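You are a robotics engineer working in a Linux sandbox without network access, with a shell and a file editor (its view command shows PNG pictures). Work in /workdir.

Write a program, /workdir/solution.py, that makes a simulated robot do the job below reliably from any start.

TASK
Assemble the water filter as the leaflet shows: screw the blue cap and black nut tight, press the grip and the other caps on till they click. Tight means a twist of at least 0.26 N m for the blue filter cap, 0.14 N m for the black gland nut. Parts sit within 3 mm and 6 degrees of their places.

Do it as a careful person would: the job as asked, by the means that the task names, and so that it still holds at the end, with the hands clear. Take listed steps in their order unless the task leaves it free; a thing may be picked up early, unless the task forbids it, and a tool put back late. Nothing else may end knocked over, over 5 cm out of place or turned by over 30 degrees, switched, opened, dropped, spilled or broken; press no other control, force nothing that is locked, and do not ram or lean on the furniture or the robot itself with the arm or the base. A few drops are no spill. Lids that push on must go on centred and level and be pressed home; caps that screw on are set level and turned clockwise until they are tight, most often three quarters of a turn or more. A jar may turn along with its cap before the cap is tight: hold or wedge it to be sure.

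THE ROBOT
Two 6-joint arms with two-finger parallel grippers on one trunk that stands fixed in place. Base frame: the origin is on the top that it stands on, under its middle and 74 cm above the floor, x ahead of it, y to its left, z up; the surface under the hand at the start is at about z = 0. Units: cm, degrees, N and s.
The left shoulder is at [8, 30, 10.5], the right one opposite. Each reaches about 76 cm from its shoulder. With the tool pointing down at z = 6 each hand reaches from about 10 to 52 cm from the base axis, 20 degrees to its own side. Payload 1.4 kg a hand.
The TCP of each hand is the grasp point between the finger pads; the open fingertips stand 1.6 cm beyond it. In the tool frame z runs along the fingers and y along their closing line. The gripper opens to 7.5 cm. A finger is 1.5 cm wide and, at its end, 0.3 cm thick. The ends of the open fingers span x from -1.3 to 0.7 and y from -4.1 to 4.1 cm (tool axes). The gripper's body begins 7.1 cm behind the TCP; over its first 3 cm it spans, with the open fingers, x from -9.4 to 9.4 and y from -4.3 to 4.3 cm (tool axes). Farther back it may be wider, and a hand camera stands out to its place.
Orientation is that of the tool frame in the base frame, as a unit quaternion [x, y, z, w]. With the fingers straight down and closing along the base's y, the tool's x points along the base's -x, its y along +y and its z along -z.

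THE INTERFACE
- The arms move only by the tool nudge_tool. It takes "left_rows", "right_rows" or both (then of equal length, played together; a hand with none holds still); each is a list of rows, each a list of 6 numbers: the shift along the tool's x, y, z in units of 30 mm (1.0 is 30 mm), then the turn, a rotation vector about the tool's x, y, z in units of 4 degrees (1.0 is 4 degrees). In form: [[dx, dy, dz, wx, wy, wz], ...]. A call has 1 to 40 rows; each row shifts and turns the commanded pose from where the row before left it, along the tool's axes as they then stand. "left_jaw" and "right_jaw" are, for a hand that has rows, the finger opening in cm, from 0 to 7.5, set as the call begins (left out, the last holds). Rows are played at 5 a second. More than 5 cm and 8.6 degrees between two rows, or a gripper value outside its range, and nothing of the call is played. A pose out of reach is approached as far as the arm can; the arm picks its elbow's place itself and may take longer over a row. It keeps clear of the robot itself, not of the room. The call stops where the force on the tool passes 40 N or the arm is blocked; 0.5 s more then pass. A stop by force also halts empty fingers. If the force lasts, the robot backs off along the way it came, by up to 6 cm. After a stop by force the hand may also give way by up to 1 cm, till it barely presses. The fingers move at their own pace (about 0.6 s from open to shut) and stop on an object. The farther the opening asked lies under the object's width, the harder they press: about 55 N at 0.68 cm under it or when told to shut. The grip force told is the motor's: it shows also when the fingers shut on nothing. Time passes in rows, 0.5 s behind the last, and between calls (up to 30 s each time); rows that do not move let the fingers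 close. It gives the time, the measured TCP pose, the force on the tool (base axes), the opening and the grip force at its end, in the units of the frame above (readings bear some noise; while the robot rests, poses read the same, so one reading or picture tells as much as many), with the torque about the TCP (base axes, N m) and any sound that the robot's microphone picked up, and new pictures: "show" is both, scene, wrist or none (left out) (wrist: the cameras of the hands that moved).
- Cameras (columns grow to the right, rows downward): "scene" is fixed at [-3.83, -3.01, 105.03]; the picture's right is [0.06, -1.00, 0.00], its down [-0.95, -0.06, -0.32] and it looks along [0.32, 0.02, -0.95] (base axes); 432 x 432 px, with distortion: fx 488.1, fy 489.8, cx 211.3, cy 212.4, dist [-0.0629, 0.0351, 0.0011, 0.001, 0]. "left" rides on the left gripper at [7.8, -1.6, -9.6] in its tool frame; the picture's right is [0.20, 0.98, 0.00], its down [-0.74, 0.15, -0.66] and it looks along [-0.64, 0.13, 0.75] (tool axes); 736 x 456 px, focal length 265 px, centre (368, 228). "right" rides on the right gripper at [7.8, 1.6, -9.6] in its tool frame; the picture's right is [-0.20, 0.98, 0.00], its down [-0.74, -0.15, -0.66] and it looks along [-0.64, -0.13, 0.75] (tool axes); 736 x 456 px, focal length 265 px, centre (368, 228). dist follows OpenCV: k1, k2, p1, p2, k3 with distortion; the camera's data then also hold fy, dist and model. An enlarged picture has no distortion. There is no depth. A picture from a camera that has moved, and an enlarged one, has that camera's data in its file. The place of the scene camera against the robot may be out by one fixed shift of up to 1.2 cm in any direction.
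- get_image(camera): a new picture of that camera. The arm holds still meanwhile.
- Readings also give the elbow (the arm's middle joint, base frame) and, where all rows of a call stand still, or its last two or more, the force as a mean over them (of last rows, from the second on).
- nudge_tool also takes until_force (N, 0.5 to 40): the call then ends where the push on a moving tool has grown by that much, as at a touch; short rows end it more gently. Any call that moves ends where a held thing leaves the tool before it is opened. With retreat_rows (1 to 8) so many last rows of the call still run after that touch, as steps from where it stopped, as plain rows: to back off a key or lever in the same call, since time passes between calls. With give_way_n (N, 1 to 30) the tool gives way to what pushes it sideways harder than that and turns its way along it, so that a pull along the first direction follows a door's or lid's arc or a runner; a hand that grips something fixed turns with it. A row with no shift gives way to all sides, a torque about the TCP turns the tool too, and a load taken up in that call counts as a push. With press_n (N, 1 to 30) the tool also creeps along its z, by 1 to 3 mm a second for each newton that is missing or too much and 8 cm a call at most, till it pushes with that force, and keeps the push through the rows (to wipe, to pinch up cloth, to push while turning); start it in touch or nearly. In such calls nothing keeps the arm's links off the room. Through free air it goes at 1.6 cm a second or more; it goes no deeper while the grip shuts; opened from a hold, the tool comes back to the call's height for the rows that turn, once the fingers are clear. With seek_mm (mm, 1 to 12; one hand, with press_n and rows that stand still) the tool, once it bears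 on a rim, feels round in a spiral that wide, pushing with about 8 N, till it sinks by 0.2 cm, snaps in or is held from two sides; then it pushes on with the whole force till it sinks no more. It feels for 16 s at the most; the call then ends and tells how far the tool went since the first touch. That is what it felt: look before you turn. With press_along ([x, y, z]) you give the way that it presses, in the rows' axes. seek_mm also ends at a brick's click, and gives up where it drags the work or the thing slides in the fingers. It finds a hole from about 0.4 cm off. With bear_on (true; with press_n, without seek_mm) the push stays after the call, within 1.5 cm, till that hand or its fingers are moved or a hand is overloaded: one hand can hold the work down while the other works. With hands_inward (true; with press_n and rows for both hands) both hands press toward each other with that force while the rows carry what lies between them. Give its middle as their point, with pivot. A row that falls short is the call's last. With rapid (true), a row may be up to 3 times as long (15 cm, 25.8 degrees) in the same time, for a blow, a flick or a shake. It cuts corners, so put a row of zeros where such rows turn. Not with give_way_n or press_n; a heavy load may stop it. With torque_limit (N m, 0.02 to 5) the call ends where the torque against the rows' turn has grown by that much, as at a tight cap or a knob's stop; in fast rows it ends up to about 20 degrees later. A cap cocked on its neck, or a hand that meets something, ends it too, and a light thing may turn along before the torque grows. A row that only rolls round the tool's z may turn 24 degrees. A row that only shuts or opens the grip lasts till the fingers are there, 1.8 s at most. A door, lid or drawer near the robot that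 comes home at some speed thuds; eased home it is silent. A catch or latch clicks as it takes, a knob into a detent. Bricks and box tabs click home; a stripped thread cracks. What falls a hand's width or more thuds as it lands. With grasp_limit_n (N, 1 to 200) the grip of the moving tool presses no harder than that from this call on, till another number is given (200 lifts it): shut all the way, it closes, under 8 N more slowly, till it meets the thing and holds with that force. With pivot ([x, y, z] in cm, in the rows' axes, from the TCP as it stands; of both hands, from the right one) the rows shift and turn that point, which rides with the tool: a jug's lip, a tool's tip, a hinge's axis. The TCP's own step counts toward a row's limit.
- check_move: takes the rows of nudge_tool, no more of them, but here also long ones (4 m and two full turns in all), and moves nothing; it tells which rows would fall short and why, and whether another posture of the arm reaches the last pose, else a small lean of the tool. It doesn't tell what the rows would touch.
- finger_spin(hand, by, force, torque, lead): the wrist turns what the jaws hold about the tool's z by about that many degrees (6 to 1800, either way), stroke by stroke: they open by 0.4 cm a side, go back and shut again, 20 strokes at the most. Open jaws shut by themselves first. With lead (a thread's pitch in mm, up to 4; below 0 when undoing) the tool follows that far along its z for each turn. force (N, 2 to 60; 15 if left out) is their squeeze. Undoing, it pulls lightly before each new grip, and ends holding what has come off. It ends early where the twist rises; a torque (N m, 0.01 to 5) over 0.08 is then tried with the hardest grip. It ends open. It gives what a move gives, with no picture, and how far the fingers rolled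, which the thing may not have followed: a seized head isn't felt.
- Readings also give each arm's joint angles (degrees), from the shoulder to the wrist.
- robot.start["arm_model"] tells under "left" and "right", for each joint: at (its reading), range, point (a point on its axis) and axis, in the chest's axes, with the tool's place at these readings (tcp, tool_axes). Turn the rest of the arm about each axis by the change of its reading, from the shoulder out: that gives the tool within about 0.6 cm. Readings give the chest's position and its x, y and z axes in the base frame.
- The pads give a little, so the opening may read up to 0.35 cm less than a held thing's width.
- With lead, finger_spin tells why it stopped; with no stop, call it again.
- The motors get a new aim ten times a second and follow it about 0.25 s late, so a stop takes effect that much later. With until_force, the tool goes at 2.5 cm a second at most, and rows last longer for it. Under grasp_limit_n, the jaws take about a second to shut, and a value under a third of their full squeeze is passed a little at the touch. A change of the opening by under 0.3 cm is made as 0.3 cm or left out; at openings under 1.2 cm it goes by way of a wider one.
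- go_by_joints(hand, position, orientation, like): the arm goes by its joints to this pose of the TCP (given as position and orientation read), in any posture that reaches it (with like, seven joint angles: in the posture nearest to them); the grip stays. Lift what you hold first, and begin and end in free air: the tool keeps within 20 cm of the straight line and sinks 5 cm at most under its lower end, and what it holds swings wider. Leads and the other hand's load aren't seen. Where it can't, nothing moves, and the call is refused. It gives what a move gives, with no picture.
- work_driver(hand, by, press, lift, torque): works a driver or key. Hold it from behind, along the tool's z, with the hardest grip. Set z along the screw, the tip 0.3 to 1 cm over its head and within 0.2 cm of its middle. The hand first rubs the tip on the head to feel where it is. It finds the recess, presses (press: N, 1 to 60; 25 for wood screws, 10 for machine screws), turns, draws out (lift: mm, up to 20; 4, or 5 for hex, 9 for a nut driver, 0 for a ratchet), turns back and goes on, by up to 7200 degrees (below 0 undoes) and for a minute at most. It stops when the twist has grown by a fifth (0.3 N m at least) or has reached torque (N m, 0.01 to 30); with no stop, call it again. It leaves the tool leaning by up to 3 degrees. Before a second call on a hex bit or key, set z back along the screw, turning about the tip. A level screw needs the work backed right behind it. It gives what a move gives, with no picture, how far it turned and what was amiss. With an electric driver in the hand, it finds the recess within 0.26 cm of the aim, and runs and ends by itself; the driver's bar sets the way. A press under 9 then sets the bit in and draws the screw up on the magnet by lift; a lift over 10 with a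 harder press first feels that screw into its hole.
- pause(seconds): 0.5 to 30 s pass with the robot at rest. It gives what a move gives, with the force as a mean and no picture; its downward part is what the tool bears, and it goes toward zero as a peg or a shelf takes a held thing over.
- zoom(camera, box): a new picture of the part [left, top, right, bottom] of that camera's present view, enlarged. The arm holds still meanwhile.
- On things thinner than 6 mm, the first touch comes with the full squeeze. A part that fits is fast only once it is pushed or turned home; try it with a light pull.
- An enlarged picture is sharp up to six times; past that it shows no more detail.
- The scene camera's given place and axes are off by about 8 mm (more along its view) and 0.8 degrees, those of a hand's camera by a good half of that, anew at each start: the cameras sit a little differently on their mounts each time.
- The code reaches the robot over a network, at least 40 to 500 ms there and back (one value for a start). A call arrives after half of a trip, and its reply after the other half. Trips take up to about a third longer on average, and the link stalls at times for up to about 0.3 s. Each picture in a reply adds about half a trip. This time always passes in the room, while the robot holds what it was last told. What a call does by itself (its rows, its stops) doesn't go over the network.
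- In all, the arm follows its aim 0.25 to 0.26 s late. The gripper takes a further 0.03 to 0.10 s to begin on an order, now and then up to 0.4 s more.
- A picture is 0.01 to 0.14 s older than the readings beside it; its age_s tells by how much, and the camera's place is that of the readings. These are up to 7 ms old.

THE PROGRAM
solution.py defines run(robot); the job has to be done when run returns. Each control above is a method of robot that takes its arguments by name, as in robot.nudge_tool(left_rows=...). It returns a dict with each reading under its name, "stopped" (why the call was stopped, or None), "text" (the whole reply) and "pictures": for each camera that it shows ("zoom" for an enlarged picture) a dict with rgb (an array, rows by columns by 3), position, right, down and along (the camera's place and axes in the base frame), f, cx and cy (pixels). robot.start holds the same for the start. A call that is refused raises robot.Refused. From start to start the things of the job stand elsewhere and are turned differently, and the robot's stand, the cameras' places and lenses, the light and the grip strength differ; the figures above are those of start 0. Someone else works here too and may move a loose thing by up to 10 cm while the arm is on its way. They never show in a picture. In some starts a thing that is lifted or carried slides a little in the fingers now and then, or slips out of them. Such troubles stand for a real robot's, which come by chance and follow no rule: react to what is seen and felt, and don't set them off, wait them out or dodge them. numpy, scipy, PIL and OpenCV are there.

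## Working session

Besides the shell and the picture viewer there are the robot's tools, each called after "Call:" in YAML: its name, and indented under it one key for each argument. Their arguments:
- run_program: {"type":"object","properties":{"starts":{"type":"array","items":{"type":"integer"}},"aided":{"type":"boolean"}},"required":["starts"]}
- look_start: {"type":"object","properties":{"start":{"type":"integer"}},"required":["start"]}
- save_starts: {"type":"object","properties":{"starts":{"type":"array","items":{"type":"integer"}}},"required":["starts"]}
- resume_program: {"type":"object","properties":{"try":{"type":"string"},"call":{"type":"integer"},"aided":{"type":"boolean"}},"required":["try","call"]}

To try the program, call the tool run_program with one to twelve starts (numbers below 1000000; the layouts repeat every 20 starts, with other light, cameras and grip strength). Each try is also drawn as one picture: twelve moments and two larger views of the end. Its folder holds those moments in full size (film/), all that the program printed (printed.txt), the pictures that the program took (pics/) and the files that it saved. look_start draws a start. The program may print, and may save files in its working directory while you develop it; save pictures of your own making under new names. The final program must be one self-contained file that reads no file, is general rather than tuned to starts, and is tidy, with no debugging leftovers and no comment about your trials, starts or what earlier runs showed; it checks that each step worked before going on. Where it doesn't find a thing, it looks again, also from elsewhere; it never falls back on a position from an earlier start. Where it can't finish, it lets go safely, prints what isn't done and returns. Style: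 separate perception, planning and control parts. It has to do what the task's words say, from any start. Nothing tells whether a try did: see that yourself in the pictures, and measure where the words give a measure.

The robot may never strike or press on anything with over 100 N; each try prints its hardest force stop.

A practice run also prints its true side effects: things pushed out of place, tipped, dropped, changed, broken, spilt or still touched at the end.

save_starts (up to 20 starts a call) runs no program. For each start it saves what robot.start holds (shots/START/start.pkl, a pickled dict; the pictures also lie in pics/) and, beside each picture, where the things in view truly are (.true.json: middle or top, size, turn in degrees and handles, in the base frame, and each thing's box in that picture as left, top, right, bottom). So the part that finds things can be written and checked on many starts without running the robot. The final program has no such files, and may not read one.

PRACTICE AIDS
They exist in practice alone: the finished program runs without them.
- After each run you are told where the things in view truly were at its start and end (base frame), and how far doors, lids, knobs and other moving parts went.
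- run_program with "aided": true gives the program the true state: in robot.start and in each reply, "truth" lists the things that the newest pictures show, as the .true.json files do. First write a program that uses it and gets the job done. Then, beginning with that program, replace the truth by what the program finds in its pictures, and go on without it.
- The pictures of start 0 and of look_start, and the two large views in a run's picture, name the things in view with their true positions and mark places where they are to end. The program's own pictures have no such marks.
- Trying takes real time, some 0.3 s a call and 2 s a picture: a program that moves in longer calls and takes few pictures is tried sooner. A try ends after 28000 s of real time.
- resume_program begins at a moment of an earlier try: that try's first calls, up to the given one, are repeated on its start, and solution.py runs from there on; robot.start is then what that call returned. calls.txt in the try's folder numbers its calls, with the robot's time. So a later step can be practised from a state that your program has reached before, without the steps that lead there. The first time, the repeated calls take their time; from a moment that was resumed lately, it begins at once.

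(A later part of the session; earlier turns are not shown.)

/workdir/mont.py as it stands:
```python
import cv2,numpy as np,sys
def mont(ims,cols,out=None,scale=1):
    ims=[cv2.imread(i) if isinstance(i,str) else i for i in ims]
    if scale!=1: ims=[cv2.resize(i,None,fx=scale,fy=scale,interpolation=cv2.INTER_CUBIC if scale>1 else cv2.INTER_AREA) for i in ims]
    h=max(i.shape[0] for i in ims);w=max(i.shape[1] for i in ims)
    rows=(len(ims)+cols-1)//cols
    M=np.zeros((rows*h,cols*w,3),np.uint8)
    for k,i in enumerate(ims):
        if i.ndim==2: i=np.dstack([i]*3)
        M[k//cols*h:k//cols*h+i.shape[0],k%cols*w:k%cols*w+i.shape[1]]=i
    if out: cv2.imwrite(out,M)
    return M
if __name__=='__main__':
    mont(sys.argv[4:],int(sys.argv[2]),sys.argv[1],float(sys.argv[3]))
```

View /workdir/v/a.png

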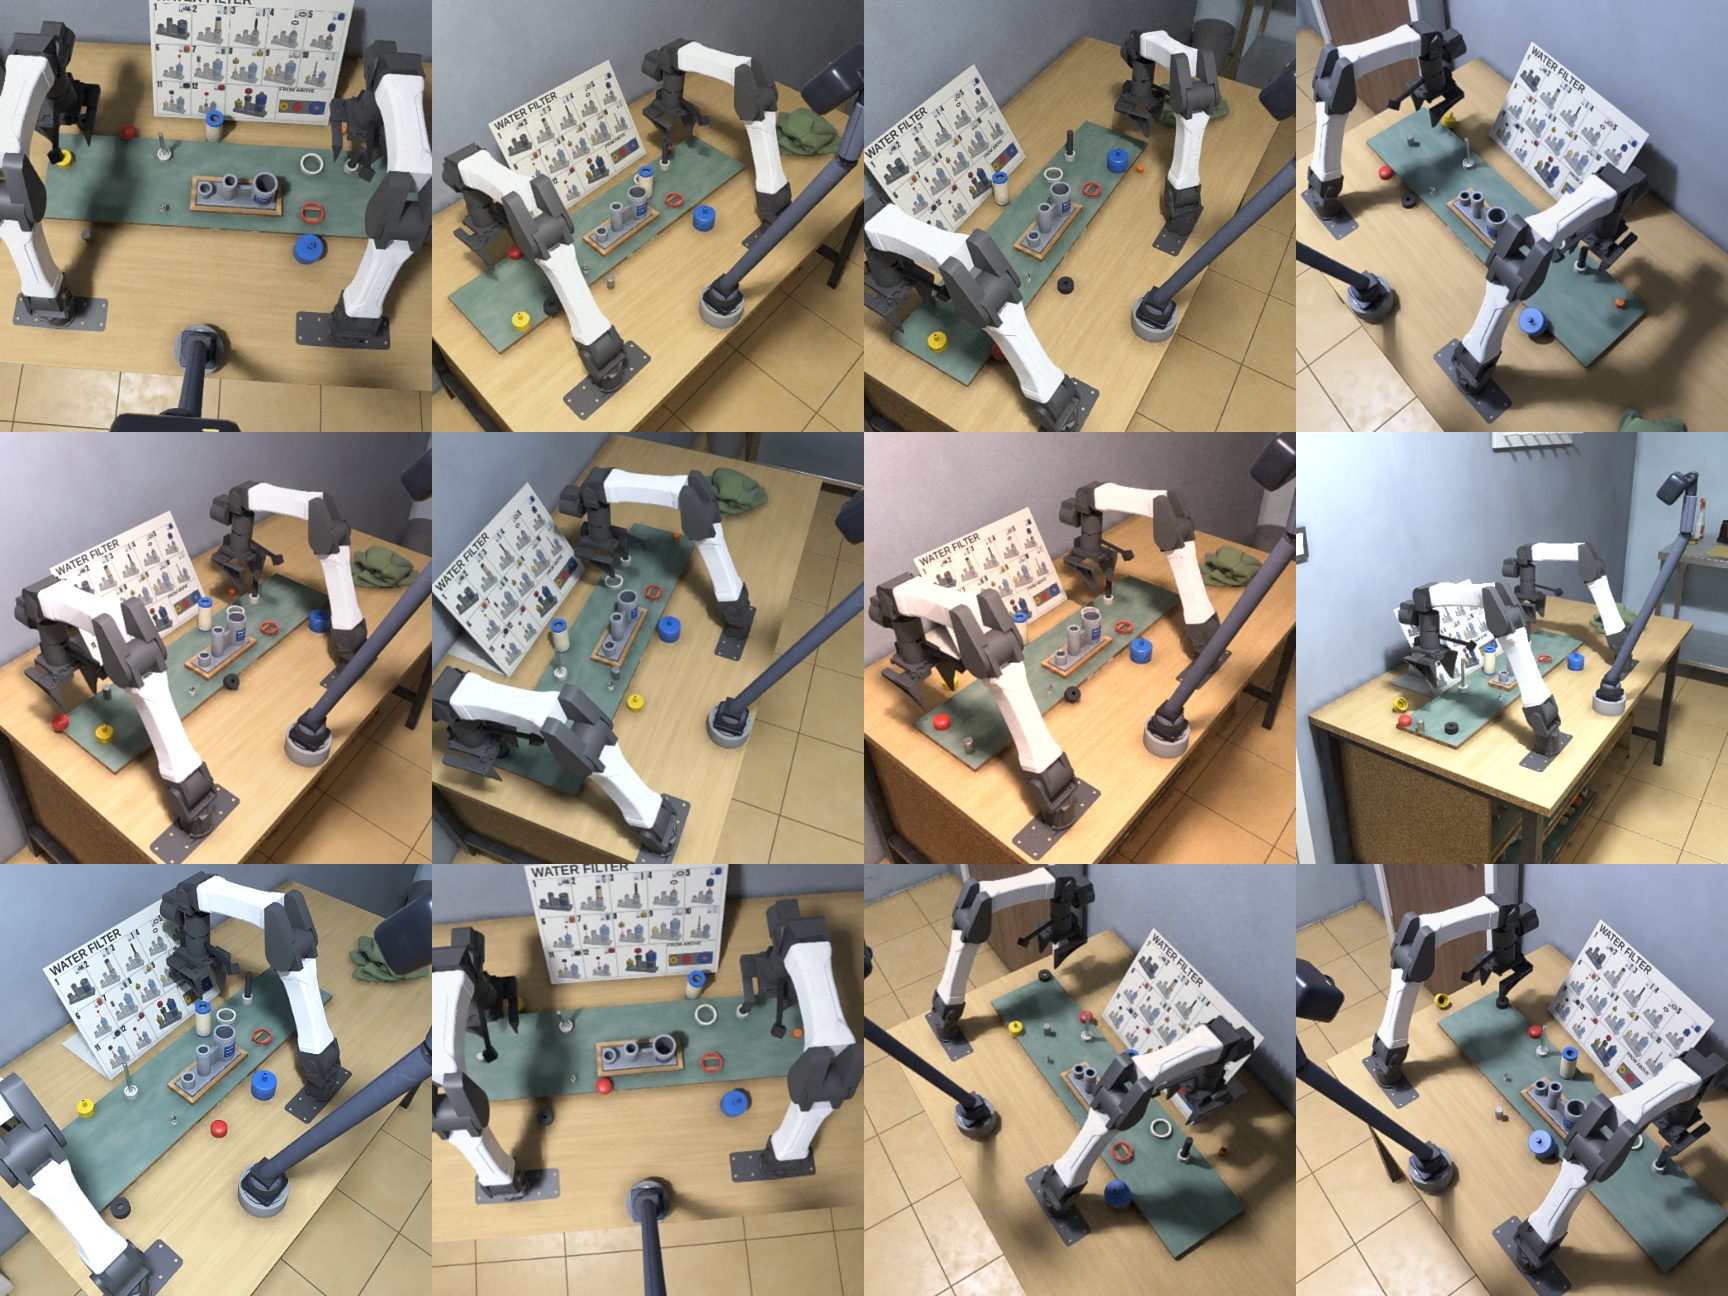

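View /workdir/v/b.png

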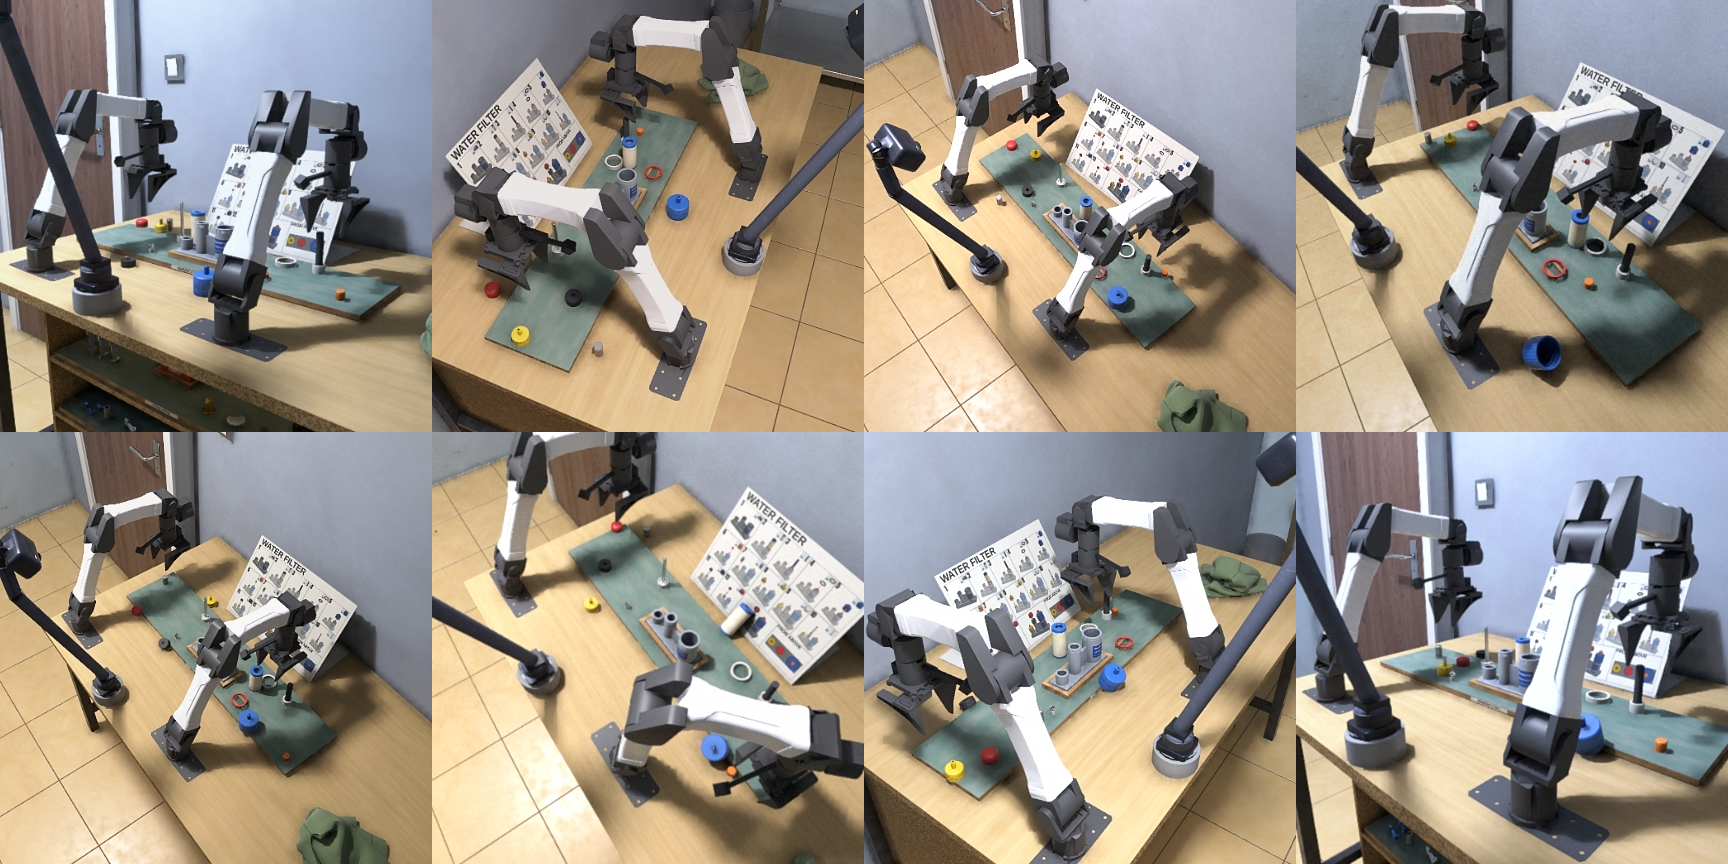

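```bash
cd /workdir && cat > tr.py <<'E'
import json
def truth(s):
    T={}
    for c in ('scene','left','right'):
        for t in json.load(open(f'shots/{s}/pics/000_{c}.true.json'))['things']: T.setdefault(t['name'],t)
    return T
E
python3 - <<'E'
from tr import *
TT=[truth(s) for s in range(20)]
names=sorted({n for T in TT for n in T})
for n in names:
    print(n)
    for s,T in enumerate(TT):
        t=T.get(n)
        if t: print('   ',s,t.get('centre'),t.get('size') if s==0 or t.get('size')!=TT[0].get(n,{}).get('size') else '',t.get('yaw'),t.get('tilt'),t.get('foot_top_z'),{k:v for k,v in t.items() if k not in('name','centre','size','yaw','tilt','foot_top_z','box')} or '')
E
```

```text
black carbon core
    0 [42.8, -32.0, 6.4] [1.8, 1.8, 9.7] -90.0 0 [1.5, 11.2] 
    1 [42.8, -27.0, 6.4]  -90.0 0 [1.5, 11.2] 
    2 [42.8, -37.0, 6.4]  -90.0 0 [1.5, 11.2] 
    3 [42.8, -27.0, 6.4]  -90.0 0 [1.5, 11.2] 
    4 [42.8, -37.0, 6.4]  -90.0 0 [1.5, 11.2] 
    5 [42.8, -42.0, 6.4]  -90.0 0 [1.5, 11.2] 
    6 [42.8, -37.0, 6.4]  -90.0 0 [1.5, 11.2] 
    7 [42.8, -27.0, 6.4]  -90.0 0 [1.5, 11.2] 
    8 [37.8, -42.0, 6.4]  -90.0 0 [1.5, 11.2] 
    9 [42.8, -27.0, 6.4]  -90.0 0 [1.5, 11.2] 
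    10 [37.8, -37.0, 6.4]  -90.0 0 [1.5, 11.2] 
    11 [42.8, -32.0, 6.4]  -90.0 0 [1.5, 11.2] 
    12 [42.8, -27.0, 6.4]  -90.0 0 [1.5, 11.2] 
    13 [42.8, -27.0, 6.4]  -90.0 0 [1.5, 11.2] 
    14 [37.8, -32.0, 6.4]  -90.0 0 [1.5, 11.2] 
    15 [42.8, -37.0, 6.4]  -90.0 0 [1.5, 11.2] 
    16 [42.8, -37.0, 6.4]  -90.0 0 [1.5, 11.2] 
    17 [42.8, -37.0, 6.4]  -90.0 0 [1.5, 11.2] 
    18 [42.8, -37.0, 6.4]  -90.0 0 [1.5, 11.2] 
    19 [42.8, -27.0, 6.4]  -90.0 0 [1.5, 11.2] 
black gland nut
    0 [50.8, 31.3, 0.9] [3.9, 3.9, 1.8] -83.0 0 [0.0, 1.8] 
    1 [27.0, 27.8, 2.4]  47.0 0 [1.5, 3.3] 
    2 [21.7, 1.5, 0.9]  70.0 0 [0.0, 1.8] 
    3 [23.4, 17.6, 0.9]  84.0 0 [0.0, 1.8] 
    4 [25.3, -4.5, 1.9]  82.0 38 [-0.2, 4.0] 
    5 [46.4, 24.6, 2.4]  -7.0 0 [1.5, 3.3] 
    6 [24.9, 2.4, 1.7]  -170.0 30 [-0.2, 3.6] 
    7 [31.8, 37.6, 2.4]  30.0 0 [1.5, 3.3] 
    8 [19.0, 21.2, 0.9]  -99.0 0 [0.0, 1.8] 
    9 [21.4, 22.4, 0.9]  23.0 0 [0.0, 1.8] 
    10 [39.6, 32.2, 2.4]  68.0 0 [1.5, 3.3] 
    11 [45.2, 32.0, 2.4]  136.0 0 [1.5, 3.3] 
    12 [21.5, 14.8, 0.9]  23.0 0 [0.0, 1.8] 
    13 [33.1, 26.9, 2.4]  78.0 0 [1.5, 3.3] 
    14 [26.6, 15.2, 2.4]  -134.0 0 [1.5, 3.3] 
    15 [52.3, 13.9, 0.9]  -23.0 0 [0.0, 1.8] 
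    16 [24.8, 5.3, 1.7]  17.0 30 [-0.2, 3.7] 
    17 [32.3, 20.7, 2.4]  108.0 0 [1.5, 3.3] 
    18 [48.5, 14.4, 1.8]  -50.0 34 [-0.5, 4.1] 
    19 [51.9, 27.3, 0.9]  151.0 0 [0.0, 1.8] 
blue filter cap
    0 [22.6, -22.1, 3.1] [5.9, 5.9, 6.2] -160.0 0 [0.0, 6.2] 
    1 [20.8, -18.7, 3.1]  159.0 0 [0.0, 6.2] 
    2 [29.5, -40.8, 4.6]  5.0 0 [1.5, 7.7] 
    3 [24.0, -29.9, 3.9]  -35.0 21 [-0.4, 8.3] 
    4 [22.3, -40.8, 3.1]  -31.0 0 [0.0, 6.2] 
    5 [22.4, -22.2, 3.1]  30.0 0 [0.0, 6.2] 
    6 [21.2, -22.2, 3.1]  114.0 0 [0.0, 6.2] 
    7 [20.5, -21.8, 3.1]  -9.0 0 [0.0, 6.2] 
    8 [16.1, -21.1, 3.1]  172.0 0 [0.0, 6.2] 
    9 [20.6, -22.1, 3.1]  49.0 0 [0.0, 6.2] 
    10 [18.5, -36.6, 3.8]  -167.0 18 [-0.2, 7.9] 
    11 [24.2, -10.9, 4.0]  -63.0 23 [-0.4, 8.4] 
    12 [20.0, -12.3, 3.1]  -19.0 0 [0.0, 6.2] 
    13 [20.2, -8.7, 3.1]  -140.0 0 [0.0, 6.2] 
    14 [24.5, -34.0, 4.6]  -34.0 0 [1.5, 7.7] 
    15 [16.5, -41.9, 2.7]  48.0 140 [-2.3, 7.7] 
    16 [27.8, -36.2, 4.6]  -90.0 0 [1.5, 7.7] 
    17 [24.4, -39.5, 4.0]  86.0 24 [-0.1, 8.1] 
    18 [24.3, -12.7, 4.0]  33.0 24 [-0.5, 8.5] 
    19 [24.3, -26.2, 4.0]  62.0 24 [-0.5, 8.5] 
cream ceramic cartridge
    0 [49.4, -0.1, 4.6] [4.0, 4.0, 9.1] -33.0 0 [0.0, 9.1] 
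    1 [38.4, -14.5, 6.1]  -30.0 0 [1.5, 10.6] 
    2 [50.5, -14.2, 4.6]  -153.0 0 [0.0, 9.1] 
    3 [51.4, -12.5, 4.3]  97.0 51 [-0.4, 9.0] 
    4 [44.9, -17.0, 6.1]  -171.0 0 [1.5, 10.6] 
    5 [46.4, -7.2, 6.1]  119.0 0 [1.5, 10.6] 
    6 [50.2, -6.5, 4.6]  47.0 0 [0.0, 9.1] 
    7 [42.5, 0.6, 6.1]  24.0 0 [1.5, 10.6] 
    8 [38.7, -25.0, 6.1]  57.0 0 [1.5, 10.6] 
    9 [49.6, -15.8, 4.6]  -136.0 0 [0.0, 9.1] 
    10 [40.6, -10.3, 6.1]  2.0 0 [1.5, 10.6] 
    11 [43.7, 1.7, 6.1]  -20.0 0 [1.5, 10.6] 
    12 [43.2, 10.4, 6.1]  179.0 0 [1.5, 10.6] 
    13 [38.4, -19.1, 6.1]  -17.0 0 [1.5, 10.6] 
    14 [36.1, -4.6, 6.1]  -52.0 0 [1.5, 10.6] 
    15 [40.3, -24.3, 6.1]  -73.0 0 [1.5, 10.6] 
    16 [38.4, -26.6, 6.1]  177.0 0 [1.5, 10.6] 
    17 [50.7, -16.2, 4.6]  -132.0 43 [-0.7, 9.8] 
    18 [42.7, -14.4, 6.1]  -8.0 0 [1.5, 10.6] 
    19 [50.0, 9.5, 4.6]  81.0 0 [0.0, 9.1] 
filter pump body
    0 [33.8, -6.0, 6.3] [17.6, 5.6, 9.5] -90.0 0 [1.5, 11.0] 
    1 [33.8, -1.0, 6.3]  -90.0 0 [1.5, 11.0] 
    2 [33.8, -11.0, 6.3]  -90.0 0 [1.5, 11.0] 
    3 [33.8, -1.0, 6.3]  -90.0 0 [1.5, 11.0] 
    4 [33.8, -11.0, 6.3]  -90.0 0 [1.5, 11.0] 
    5 [33.8, -16.0, 6.3]  -90.0 0 [1.5, 11.0] 
    6 [33.8, -11.0, 6.3]  -90.0 0 [1.5, 11.0] 
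    7 [33.8, -1.0, 6.3]  -90.0 0 [1.5, 11.0] 
    8 [28.8, -16.0, 6.3]  -90.0 0 [1.5, 11.0] 
    9 [33.8, -1.0, 6.3]  -90.0 0 [1.5, 11.0] 
    10 [28.8, -11.0, 6.3]  -90.0 0 [1.5, 11.0] 
    11 [33.8, -6.0, 6.3]  -90.0 0 [1.5, 11.0] 
    12 [33.8, -1.0, 6.3]  -90.0 0 [1.5, 11.0] 
    13 [33.8, -1.0, 6.3]  -90.0 0 [1.5, 11.0] 
    14 [28.8, -6.0, 6.3]  -90.0 0 [1.5, 11.0] 
    15 [33.8, -11.0, 6.3]  -90.0 0 [1.5, 11.0] 
    16 [33.8, -11.0, 6.3]  -90.0 0 [1.5, 11.0] 
    17 [33.8, -11.0, 6.3]  -90.0 0 [1.5, 11.0] 
    18 [33.8, -11.0, 6.3]  -90.0 0 [1.5, 11.0] 
    19 [33.8, -1.0, 6.3]  -90.0 0 [1.5, 11.0] 
green hiking shorts
    1 [22.9, -69.3, 3.3]  None None None {'corners': [[10.3, -72.3, 0.3], [23.2, -82.7, 0.8], [35.2, -75.2, 1.0], [26.7, -56.8, 0.2]], 'top_z': 11.9, 'own_corners': [[18.1, -68.3, 0.1], [18.7, -80.0, 0.1], [29.6, -81.4, 0.5], [32.2, -66.5, 0.3]], 'lies_open': 0.19, 'neck': [25.0, -76.9, 0.1]}
    2 [22.9, -79.3, 3.3]  None None None {'corners': [[10.3, -82.3, 0.3], [23.2, -92.7, 0.8], [35.2, -85.2, 1.0], [26.7, -66.8, 0.2]], 'top_z': 11.9, 'own_corners': [[18.1, -78.3, 0.1], [18.7, -90.0, 0.1], [29.6, -91.4, 0.5], [32.2, -76.5, 0.3]], 'lies_open': 0.19, 'neck': [25.0, -86.9, 0.1]}
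    3 [22.9, -69.3, 3.3]  None None None {'corners': [[10.3, -72.3, 0.3], [23.2, -82.7, 0.8], [35.2, -75.2, 1.0], [26.7, -56.8, 0.2]], 'top_z': 11.9, 'own_corners': [[18.1, -68.3, 0.1], [18.7, -80.0, 0.1], [29.6, -81.4, 0.5], [32.2, -66.5, 0.3]], 'lies_open': 0.19, 'neck': [25.0, -76.9, 0.1]}
    7 [22.9, -69.3, 3.3]  None None None {'corners': [[10.3, -72.3, 0.3], [23.2, -82.7, 0.8], [35.2, -75.2, 1.0], [26.7, -56.8, 0.2]], 'top_z': 11.9, 'own_corners': [[18.1, -68.3, 0.1], [18.7, -80.0, 0.1], [29.6, -81.4, 0.5], [32.2, -66.5, 0.3]], 'lies_open': 0.19, 'neck': [25.0, -76.9, 0.1]}
    13 [22.9, -69.3, 3.3]  None None None {'corners': [[10.3, -72.3, 0.3], [23.2, -82.7, 0.8], [35.2, -75.2, 1.0], [26.7, -56.8, 0.2]], 'top_z': 11.9, 'own_corners': [[18.1, -68.3, 0.1], [18.7, -80.0, 0.1], [29.6, -81.4, 0.5], [32.2, -66.5, 0.3]], 'lies_open': 0.19, 'neck': [25.0, -76.9, 0.1]}
    17 [22.9, -79.3, 3.3]  None None None {'corners': [[10.3, -82.3, 0.3], [23.2, -92.7, 0.8], [35.2, -85.2, 1.0], [26.7, -66.8, 0.2]], 'top_z': 11.9, 'own_corners': [[18.1, -78.3, 0.1], [18.7, -90.0, 0.1], [29.6, -91.4, 0.5], [32.2, -76.5, 0.3]], 'lies_open': 0.19, 'neck': [25.0, -86.9, 0.1]}
mesh strainer
    0 [22.3, 26.1, 1.9] [2.0, 2.0, 3.8] 99.0 0 [0.0, 3.8] 
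    1 [23.0, 13.2, 1.9]  7.0 0 [0.0, 3.8] 
    2 [45.0, 21.2, 3.4]  -116.0 0 [1.5, 5.3] 
    3 [35.4, 32.7, 3.4]  48.0 0 [1.5, 5.3] 
    4 [44.0, 19.4, 3.4]  -132.0 0 [1.5, 5.3] 
    5 [29.7, -3.4, 3.4]  -162.0 0 [1.5, 5.3] 
    6 [30.5, 30.4, 3.4]  -125.0 0 [1.5, 5.3] 
    7 [38.8, 42.2, 3.4]  -23.0 0 [1.5, 5.3] 
    9 [36.5, 36.2, 3.4]  -143.0 0 [1.5, 5.3] 
    10 [29.3, 13.3, 3.4]  -90.0 0 [1.5, 5.3] 
    11 [22.0, 2.6, 1.9]  49.0 0 [0.0, 3.8] 
    12 [52.4, 30.4, 1.9]  1.0 0 [0.0, 3.8] 
    13 [22.4, 36.3, 1.9]  -23.0 0 [0.0, 3.8] 
    14 [17.1, 18.4, 1.9]  -4.0 0 [0.0, 3.8] 
    15 [28.7, 31.3, 3.4]  -120.0 0 [1.5, 5.3] 
    16 [41.2, 29.3, 3.4]  41.0 0 [1.5, 5.3] 
    17 [50.7, 25.6, 1.9]  -11.0 0 [0.0, 3.8] 
    18 [30.6, 8.7, 3.4]  97.0 0 [1.5, 5.3] 
    19 [39.5, 32.5, 3.4]  -112.0 0 [1.5, 5.3] 
orange dust cap
    0 [52.7, -30.5, 1.0] [2.0, 2.0, 1.9] 100.0 0 [0.0, 1.9] 
    1 [46.8, -32.9, 2.5]  134.0 0 [1.5, 3.4] 
    2 [23.5, -43.7, 1.0]  -153.0 0 [0.0, 1.9] 
    3 [42.8, -39.8, 2.5]  -22.0 0 [1.5, 3.4] 
    4 [51.1, -36.8, 1.0]  -16.0 0 [0.0, 1.9] 
    5 [32.2, -57.2, 2.5]  -136.0 0 [1.5, 3.4] 
    6 [48.4, -44.6, 1.0]  77.0 90 [-0.2, 2.1] 
    7 [48.3, -29.2, 1.0]  178.0 0 [0.0, 1.9] 
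    9 [36.2, -39.6, 2.5]  14.0 0 [1.5, 3.4] 
    10 [47.3, -41.0, 1.0]  -70.0 180 [0.0, 1.9] 
    11 [48.5, -29.5, 1.0]  -105.0 0 [0.0, 1.9] 
    12 [31.1, -38.4, 2.5]  99.0 0 [1.5, 3.4] 
    13 [40.8, -32.7, 2.5]  16.0 0 [1.5, 3.4] 
    14 [41.9, -36.3, 2.5]  123.0 0 [1.5, 3.4] 
    15 [34.6, -35.1, 2.5]  -101.0 0 [1.5, 3.4] 
    16 [29.7, -51.3, 2.5]  57.0 0 [1.5, 3.4] 
    17 [25.0, -45.6, 1.0]  14.0 0 [0.0, 1.9] 
    18 [41.8, -40.1, 2.5]  92.0 0 [1.5, 3.4] 
    19 [30.8, -37.1, 2.5]  -175.0 0 [1.5, 3.4] 
pump piston
    0 [42.8, 11.0, 7.1] [2.0, 2.0, 11.2] -90.0 0 [1.5, 12.7] 
    1 [42.8, 16.0, 7.1]  -90.0 0 [1.5, 12.7] 
    2 [42.8, 6.0, 7.1]  -90.0 0 [1.5, 12.7] 
    3 [42.8, 16.0, 7.1]  -90.0 0 [1.5, 12.7] 
    4 [42.8, 6.0, 7.1]  -90.0 0 [1.5, 12.7] 
    5 [42.8, 1.0, 7.1]  -90.0 0 [1.5, 12.7] 
    6 [42.8, 6.0, 7.1]  -90.0 0 [1.5, 12.7] 
    7 [42.8, 16.0, 7.1]  -90.0 0 [1.5, 12.7] 
    8 [37.8, 1.0, 7.1]  -90.0 0 [1.5, 12.7] 
    9 [42.8, 16.0, 7.1]  -90.0 0 [1.5, 12.7] 
    10 [37.8, 6.0, 7.1]  -90.0 0 [1.5, 12.7] 
    11 [42.8, 11.0, 7.1]  -90.0 0 [1.5, 12.7] 
    12 [42.8, 16.0, 7.1]  -90.0 0 [1.5, 12.7] 
    13 [42.8, 16.0, 7.1]  -90.0 0 [1.5, 12.7] 
    14 [37.8, 11.0, 7.1]  -90.0 0 [1.5, 12.7] 
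    16 [42.8, 6.0, 7.1]  -90.0 0 [1.5, 12.7] 
    17 [42.8, 6.0, 7.1]  -90.0 0 [1.5, 12.7] 
    18 [42.8, 6.0, 7.1]  -90.0 0 [1.5, 12.7] 
    19 [42.8, 16.0, 7.1]  -90.0 0 [1.5, 12.7] 
red gasket
    0 [30.8, -23.0, 2.6] [5.0, 5.0, 0.6] -90.0 0 [2.3, 2.9] 
    1 [30.8, -18.0, 2.6]  -90.0 0 [2.3, 2.9] 
    2 [30.8, -28.0, 2.6]  -90.0 0 [2.3, 2.9] 
    4 [30.8, -28.0, 2.6]  -90.0 0 [2.3, 2.9] 
    5 [30.8, -33.0, 2.6]  -90.0 0 [2.3, 2.9] 
    6 [30.8, -28.0, 2.6]  -90.0 0 [2.3, 2.9] 
    7 [30.8, -18.0, 2.6]  -90.0 0 [2.3, 2.9] 
    8 [25.8, -33.0, 2.6]  -90.0 0 [2.3, 2.9] 
    9 [30.8, -18.0, 2.6]  -90.0 0 [2.3, 2.9] 
    10 [25.8, -28.0, 2.6]  -90.0 0 [2.3, 2.9] 
    11 [30.8, -23.0, 2.6]  -90.0 0 [2.3, 2.9] 
    13 [30.7, -18.0, 2.6]  -90.0 0 [2.3, 2.9] 
    14 [25.8, -23.0, 2.6]  -90.0 0 [2.3, 2.9] 
    15 [30.8, -28.0, 2.6]  -90.0 0 [2.3, 2.9] 
    16 [30.8, -28.0, 2.6]  -90.0 0 [2.3, 2.9] 
    17 [30.8, -28.0, 2.6]  -90.0 0 [2.3, 2.9] 
    18 [30.8, -28.0, 2.6]  -90.0 0 [2.3, 2.9] 
red palm grip
    0 [48.6, 20.2, 2.0] [3.8, 3.8, 2.3] -18.0 36 [-0.3, 4.3] 
    1 [46.2, 23.9, 2.7]  -68.0 0 [1.5, 3.8] 
    2 [24.6, 23.1, 1.9]  33.0 28 [-0.3, 4.1] 
    3 [24.2, 29.7, 1.2]  88.0 0 [0.0, 2.3] 
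    4 [45.5, 32.3, 2.7]  96.0 0 [1.5, 3.8] 
    5 [52.4, 10.4, 1.2]  160.0 0 [0.0, 2.3] 
    6 [41.5, 28.9, 2.7]  138.0 0 [1.5, 3.8] 
    7 [45.2, 41.4, 2.7]  136.0 0 [1.5, 3.8] 
    8 [16.6, -5.7, 1.2]  -165.0 0 [0.0, 2.3] 
    9 [27.3, 7.9, 2.7]  -85.0 0 [1.5, 3.8] 
    10 [41.4, 11.8, 2.7]  -108.0 0 [1.5, 3.8] 
    11 [45.7, 17.5, 2.7]  -152.0 0 [1.5, 3.8] 
    12 [47.1, 37.3, 2.7]  -26.0 0 [1.5, 3.8] 
    13 [52.4, 31.4, 1.2]  -77.0 0 [0.0, 2.3] 
    14 [33.9, 35.5, 2.7]  -3.0 0 [1.5, 3.8] 
    15 [44.2, 31.3, 2.7]  -148.0 0 [1.5, 3.8] 
    16 [25.1, 23.7, 2.0]  -154.0 37 [-0.4, 4.4] 
    17 [43.7, 32.3, 2.7]  25.0 0 [1.5, 3.8] 
    18 [31.8, 24.0, 2.7]  -17.0 0 [1.5, 3.8] 
    19 [39.8, 22.3, 2.7]  -38.0 0 [1.5, 3.8] 
steel pot arm
    7 [23.9, 29.1, -27.1] [4.7, 0.3, 6.8] 0.0 2 [-30.5, -23.7] 
    12 [23.9, 29.1, -27.1] [4.7, 0.3, 6.8] 0.0 2 [-30.5, -23.7] 
steel valve ball
    0 [29.8, 10.0, 3.1] [1.4, 1.4, 1.4] -90.0 0 [2.4, 3.8] 
    1 [29.8, 15.0, 3.1]  -90.0 0 [2.4, 3.8] 
    2 [29.8, 5.0, 3.1]  -90.0 0 [2.4, 3.8] 
    3 [29.8, 15.0, 3.1]  -90.0 0 [2.4, 3.8] 
    4 [29.8, 5.0, 3.1]  -90.0 0 [2.4, 3.8] 
    5 [29.8, 0.0, 3.1]  -90.0 0 [2.4, 3.8] 
    6 [29.8, 5.0, 3.1]  -90.0 0 [2.4, 3.8] 
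    8 [24.8, 0.0, 3.1]  -90.0 0 [2.4, 3.8] 
    9 [29.8, 15.0, 3.1]  -90.0 0 [2.4, 3.8] 
    10 [24.8, 5.0, 3.1]  -90.0 0 [2.4, 3.8] 
    11 [29.8, 10.0, 3.1]  -90.0 0 [2.4, 3.8] 
    12 [29.8, 15.0, 3.1]  -90.0 0 [2.4, 3.8] 
    15 [29.8, 5.0, 3.1]  -90.0 0 [2.4, 3.8] 
    18 [29.8, 5.0, 3.1]  -90.0 0 [2.4, 3.8] 
    19 [29.8, 15.0, 3.1]  -90.0 0 [2.4, 3.8] 
water filter board
    0 [36.8, -6.0, 1.8] [88.0, 21.0, 3.5] -90.0 0 [0.0, 3.5] 
    1 [36.8, -1.0, 1.8]  -90.0 0 [0.0, 3.5] 
    2 [36.8, -11.0, 1.8]  -90.0 0 [0.0, 3.5] 
    3 [36.8, -1.0, 1.8]  -90.0 0 [0.0, 3.5] 
    4 [36.8, -11.0, 1.8]  -90.0 0 [0.0, 3.5] 
    5 [36.8, -16.0, 1.8]  -90.0 0 [0.0, 3.5] 
    6 [36.8, -11.0, 1.8]  -90.0 0 [0.0, 3.5] 
    7 [36.8, -1.0, 1.8]  -90.0 0 [0.0, 3.5] 
    8 [31.8, -16.0, 1.8]  -90.0 0 [0.0, 3.5] 
    9 [36.8, -1.0, 1.8]  -90.0 0 [0.0, 3.5] 
    10 [31.8, -11.0, 1.8]  -90.0 0 [0.0, 3.5] 
    11 [36.8, -6.0, 1.8]  -90.0 0 [0.0, 3.5] 
    12 [36.8, -1.0, 1.8]  -90.0 0 [0.0, 3.5] 
    13 [36.8, -1.0, 1.8]  -90.0 0 [0.0, 3.5] 
    14 [31.8, -6.0, 1.8]  -90.0 0 [0.0, 3.5] 
    15 [36.8, -11.0, 1.8]  -90.0 0 [0.0, 3.5] 
    16 [36.8, -11.0, 1.8]  -90.0 0 [0.0, 3.5] 
    17 [36.8, -11.0, 1.8]  -90.0 0 [0.0, 3.5] 
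    18 [36.8, -11.0, 1.8]  -90.0 0 [0.0, 3.5] 
    19 [36.8, -1.0, 1.8]  -90.0 0 [0.0, 3.5] 
water filter leaflet
    0 [63.6, -6.2, 13.3] [42.0, 19.3, 26.5] -89.0 0 [0.0, 26.5] 
    1 [60.6, -7.3, 13.3]  -87.0 0 [0.0, 26.5] 
    3 [63.5, 0.3, 13.3]  -93.0 0 [0.0, 26.5] 
    4 [61.2, -5.9, 13.3]  -89.0 0 [0.0, 26.5] 
    5 [63.9, -15.8, 13.3]  -93.0 0 [0.0, 26.5] 
    6 [64.3, -11.0, 13.3]  -90.0 0 [0.0, 26.5] 
    7 [58.5, 1.5, 13.3]  -90.0 0 [0.0, 26.5] 
    8 [55.6, -19.6, 13.3]  -89.0 0 [0.0, 26.5] 
    9 [64.2, -1.7, 13.3]  -91.0 0 [0.0, 26.5] 
    10 [55.7, -9.8, 13.3]  -91.0 0 [0.0, 26.5] 
    11 [62.8, 1.7, 13.3]  -96.0 0 [0.0, 26.5] 
    12 [61.0, -3.6, 13.3]  -93.0 0 [0.0, 26.5] 
    13 [62.2, -3.4, 13.3]  -90.0 0 [0.0, 26.5] 
    14 [57.4, -1.6, 13.3]  -82.0 0 [0.0, 26.5] 
    15 [62.7, -12.6, 13.3]  -85.0 0 [0.0, 26.5] 
    16 [63.0, -14.0, 13.3]  -87.0 0 [0.0, 26.5] 
    18 [61.3, -16.6, 13.3]  -87.0 0 [0.0, 26.5] 
    19 [64.6, -5.1, 13.3]  -92.0 0 [0.0, 26.5] 
yellow inlet cap
    0 [40.1, 34.0, 3.6] [3.9, 3.9, 4.1] -39.0 0 [1.5, 5.6] 
    1 [28.6, 35.2, 3.6]  121.0 0 [1.5, 5.6] 
    2 [37.0, 28.8, 3.6]  96.0 0 [1.5, 5.6] 
    3 [49.4, 32.8, 2.7]  64.0 28 [-0.4, 5.8] 
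    4 [34.8, 28.1, 3.6]  122.0 0 [1.5, 5.6] 
    5 [22.7, 1.7, 2.1]  -17.0 0 [0.0, 4.1] 
    6 [51.8, 17.7, 2.1]  53.0 0 [0.0, 4.1] 
    7 [53.6, 34.6, 1.6]  -85.0 128 [-1.5, 4.6] 
    8 [41.9, 11.0, 3.6]  102.0 0 [1.5, 5.6] 
    9 [49.7, 28.4, 2.1]  65.0 0 [0.0, 4.1] 
    10 [22.3, 18.9, 3.6]  -86.0 0 [1.5, 5.6] 
    11 [31.7, 44.4, 1.6]  -138.0 128 [-1.8, 5.0] 
    12 [46.1, 27.7, 3.6]  -115.0 0 [1.5, 5.6] 
    13 [39.3, 40.2, 3.6]  161.0 0 [1.5, 5.6] 
    14 [38.0, 26.1, 3.6]  -110.0 0 [1.5, 5.6] 
    15 [34.1, 27.2, 3.6]  -26.0 0 [1.5, 5.6] 
    16 [49.3, 12.0, 2.1]  -162.0 0 [0.0, 4.1] 
    17 [22.0, 11.5, 2.1]  54.0 0 [0.0, 4.1] 
    18 [34.5, 31.6, 3.6]  -29.0 0 [1.5, 5.6] 
    19 [31.4, 19.7, 3.6]  -164.0 0 [1.5, 5.6] 
```

```bash
cd /workdir && cat > solution.py <<'E'
import numpy as np, cv2
def run(robot):
    def z(name,cam,box):
        r=robot.zoom(camera=cam,box=box)
        p=r['pictures']['zoom']
        print(name,{k:(v if k!='rgb' else v.shape) for k,v in p.items()}, r['time'])
        cv2.imwrite(name+'.png',p['rgb'][:,:,::-1])
    z('l1','scene',[145,0,255,65])
    z('l2','scene',[250,0,360,65])
    z('l3','scene',[145,50,255,125])
    z('l4','scene',[250,50,360,125])
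    z('b1','scene',[185,150,295,230])
    z('b2','scene',[270,140,380,270])
    z('b3','scene',[110,110,230,220])
    z('r1','right',[300,90,500,260])
    z('r2','left',[200,90,480,260])
    z('r3','left',[0,80,200,230])
E
```

```text
(no output)
```

Call:
run_program:
  starts: [0]

```text
start 0: the program crashed; ended at 0 s after 1 calls; force stops 0; side effects: none; picture: runs/002_start0/film.png
truly, at the start (base frame, cm): cream ceramic cartridge middle [49.4, -0.1, 4.6], turned -33.0 degrees; black carbon core middle [42.8, -32.0, 6.4], turned -90.0 degrees; red gasket middle [30.8, -23.0, 2.6], turned -90.0 degrees; mesh strainer middle [22.3, 26.1, 1.9], turned 99.0 degrees; steel valve ball middle [29.8, 10.0, 3.1], turned -90.0 degrees; pump piston middle [42.8, 11.0, 7.1], turned -90.0 degrees; blue filter cap middle [22.6, -22.1, 3.1], turned -160.0 degrees; orange dust cap middle [52.7, -30.5, 1.0], turned 100.0 degrees; yellow inlet cap middle [40.1, 34.0, 3.6], turned -39.0 degrees; black gland nut middle [50.8, 31.3, 0.9], turned -83.0 degrees; red palm grip middle [48.6, 20.2, 2.0], turned -18.0 degrees; filter pump body middle [33.8, -6.0, 6.3], turned -90.0 degrees; water filter board middle [36.8, -6.0, 1.8], turned -90.0 degrees; water filter leaflet middle [63.6, -6.2, 13.3], turned -89.0 degrees
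truly, at the end (base frame, cm): cream ceramic cartridge middle [49.4, -0.1, 4.6], turned -33.0 degrees; black carbon core middle [42.8, -32.0, 6.4], turned -90.0 degrees; red gasket middle [30.8, -23.0, 2.6], turned -90.0 degrees; mesh strainer middle [22.3, 26.1, 1.9], turned 99.0 degrees; steel valve ball middle [29.8, 10.0, 3.1], turned -90.0 degrees; pump piston middle [42.8, 11.0, 7.1], turned -90.0 degrees; blue filter cap middle [22.6, -22.1, 3.1], turned -160.0 degrees; orange dust cap middle [52.7, -30.5, 1.0], turned 100.0 degrees; yellow inlet cap middle [40.1, 34.0, 3.6], turned -39.0 degrees; black gland nut middle [50.8, 31.3, 0.9], turned -83.0 degrees; red palm grip middle [48.6, 20.2, 2.0], turned -18.0 degrees; filter pump body middle [33.8, -6.0, 6.3], turned -90.0 degrees; water filter board middle [36.8, -6.0, 1.8], turned -90.0 degrees; water filter leaflet middle [63.6, -6.2, 13.3], turned -89.0 degrees
Traceback (most recent call last):
  File "solution.py", line 8, in run
    z('l1','scene',[145,0,255,65])
    ~^^^^^^^^^^^^^^^^^^^^^^^^^^^^^
  File "solution.py", line 6, in z
    print(name,{k:(v if k!='rgb' else v.shape) for k,v in p.items()}, r['time'])
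                                                                      ~^^^^^^^^
KeyError: 'time'
```

```bash
cd /workdir && sed -i "s/, r\['time'\])/, list(r.keys()), r['text'])/" solution.py
```

```text
(no output)
```

Call:
run_program:
  starts: [0]

```text
start 0: the program ran to its end; ended at 3 s after 10 calls; force stops 0; side effects: none; picture: runs/003_start0/film.png
truly, at the start (base frame, cm): cream ceramic cartridge middle [49.4, -0.1, 4.6], turned -33.0 degrees; black carbon core middle [42.8, -32.0, 6.4], turned -90.0 degrees; red gasket middle [30.8, -23.0, 2.6], turned -90.0 degrees; mesh strainer middle [22.3, 26.1, 1.9], turned 99.0 degrees; steel valve ball middle [29.8, 10.0, 3.1], turned -90.0 degrees; pump piston middle [42.8, 11.0, 7.1], turned -90.0 degrees; blue filter cap middle [22.6, -22.1, 3.1], turned -160.0 degrees; orange dust cap middle [52.7, -30.5, 1.0], turned 100.0 degrees; yellow inlet cap middle [40.1, 34.0, 3.6], turned -39.0 degrees; black gland nut middle [50.8, 31.3, 0.9], turned -83.0 degrees; red palm grip middle [48.6, 20.2, 2.0], turned -18.0 degrees; filter pump body middle [33.8, -6.0, 6.3], turned -90.0 degrees; water filter board middle [36.8, -6.0, 1.8], turned -90.0 degrees; water filter leaflet middle [63.6, -6.2, 13.3], turned -89.0 degrees
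truly, at the end (base frame, cm): cream ceramic cartridge middle [49.4, -0.1, 4.6], turned -33.0 degrees; black carbon core middle [42.8, -32.0, 6.4], turned -90.0 degrees; red gasket middle [30.8, -23.0, 2.6], turned -90.0 degrees; mesh strainer middle [22.3, 26.1, 1.9], turned 99.0 degrees; steel valve ball middle [29.8, 10.0, 3.1], turned -90.0 degrees; pump piston middle [42.8, 11.0, 7.1], turned -90.0 degrees; blue filter cap middle [22.6, -22.1, 3.1], turned -160.0 degrees; orange dust cap middle [52.7, -30.5, 1.0], turned 100.0 degrees; yellow inlet cap middle [40.1, 34.0, 3.6], turned -39.0 degrees; black gland nut middle [50.8, 31.3, 0.9], turned -83.0 degrees; red palm grip middle [48.6, 20.2, 2.0], turned -18.0 degrees; filter pump body middle [33.8, -6.0, 6.3], turned -90.0 degrees; water filter board middle [36.8, -6.0, 1.8], turned -90.0 degrees; water filter leaflet middle [63.6, -6.2, 13.3], turned -89.0 degrees
.5, 'cx': -150.3, 'cy': 702.1, 'age_s': 0.04, 'rgb': (432, 432, 3)} ['stopped', 'text', '3.87 times; it has an f, cx and cy of its own', 'pictures'] 3.87 times; it has an f, cx and cy of its own
b1 {'position': array([ -3.83,  -3.01, 105.03]), 'right': array([ 0.0603, -0.9982,  0.    ]), 'down': array([-0.9472, -0.0572, -0.3156]), 'along': array([ 0.315 ,  0.019 , -0.9489]), 'f': 1912.5, 'cx': 103.1, 'cy': 303.6, 'age_s': 0.037, 'rgb': (432, 432, 3)} ['stopped', 'text', '3.92 times; it has an f, cx and cy of its own', 'pictures'] 3.92 times; it has an f, cx and cy of its own
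b2 {'position': array([ -3.83,  -3.01, 105.03]), 'right': array([ 0.0603, -0.9982,  0.    ]), 'down': array([-0.9472, -0.0572, -0.3156]), 'along': array([ 0.315 ,  0.019 , -0.9489]), 'f': 1614.9, 'cx': -162.4, 'cy': 240.8, 'age_s': 0.038, 'rgb': (432, 432, 3)} ['stopped', 'text', '3.31 times; it has an f, cx and cy of its own', 'pictures'] 3.31 times; it has an f, cx and cy of its own
b3 {'position': array([ -3.83,  -3.01, 105.03]), 'right': array([ 0.0603, -0.9982,  0.    ]), 'down': array([-0.9472, -0.0572, -0.3156]), 'along': array([ 0.315 ,  0.019 , -0.9489]), 'f': 1746.9, 'cx': 364.9, 'cy': 386.2, 'age_s': 0.038, 'rgb': (432, 432, 3)} ['stopped', 'text', '3.58 times; it has an f, cx and cy of its own', 'pictures'] 3.58 times; it has an f, cx and cy of its own
r1 {'position': array([ 32.06, -28.13,  22.64]), 'right': array([0.2065, 0.9785, 0.0061]), 'down': array([ 0.7334, -0.1589,  0.6609]), 'along': array([ 0.6477, -0.132 , -0.7505]), 'f': 710.7, 'cx': 282.2, 'cy': 370.2, 'age_s': 0.048, 'rgb': (456, 736, 3)} ['stopped', 'text', '2.68 times; it has an f, cx and cy of its own', 'pictures'] 2.68 times; it has an f, cx and cy of its own
r2 {'position': array([32.04, 28.05, 23.25]), 'right': array([-0.2088,  0.978 , -0.0056]), 'down': array([0.7365, 0.161 , 0.657 ]), 'along': array([ 0.6434,  0.1331, -0.7539]), 'f': 696.5, 'cx': 441.6, 'cy': 367.3, 'age_s': 0.043, 'rgb': (456, 736, 3)} ['stopped', 'text', '2.63 times; it has an f, cx and cy of its own', 'pictures'] 2.63 times; it has an f, cx and cy of its own
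r3 {'position': array([32.04, 28.05, 23.25]), 'right': array([-0.2088,  0.978 , -0.0056]), 'down': array([0.7365, 0.161 , 0.657 ]), 'along': array([ 0.6434,  0.1331, -0.7539]), 'f': 805.5, 'cx': 1118.7, 'cy': 449.9, 'age_s': 0.02, 'rgb': (456, 736, 3)} ['stopped', 'text', '3.04 times; it has an f, cx and cy of its own', 'pictures'] 3.04 times; it has an f, cx and cy of its own
```

```bash
cd /workdir && ls -R runs/003_start0 | head -50; cat runs/003_start0/calls.txt; cd runs/003_start0; python3 ../../mont.py ../../v/a.png 2 2 l1.png l2.png l3.png l4.png;  python3 ../../mont.py ../../v/b.png 3 1.4 b1.png b2.png b3.png; python3 ../../mont.py ../../v/c.png 2 1 r1.png r2.png r3.png
```

```text
runs/003_start0:
b1.png
b2.png
b3.png
calls.txt
film
film.png
l1.png
l2.png
l3.png
l4.png
pics
printed.txt
r1.png
r2.png
r3.png
solution.py

runs/003_start0/film:
00_0s.png
01_0s.png
02_0s.png
03_0s.png
04_0s.png
05_0s.png
06_3s.png
07_3s.png
08_3s.png
09_3s.png
10_3s.png
11_3s.png

runs/003_start0/pics:
000_left.json
000_left.png
000_right.json
000_right.png
000_scene.json
000_scene.png
001_zoom.json
001_zoom.png
002_zoom.json
002_zoom.png
003_zoom.json
003_zoom.png
004_zoom.json
004_zoom.png
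005_zoom.json
005_zoom.png
006_zoom.json
1 0.1 s zoom
2 0.5 s zoom
3 0.8 s zoom
4 1.1 s zoom
5 1.4 s zoom
6 1.7 s zoom
7 2.0 s zoom
8 2.3 s zoom
9 2.6 s zoom
10 2.9 s zoom
```

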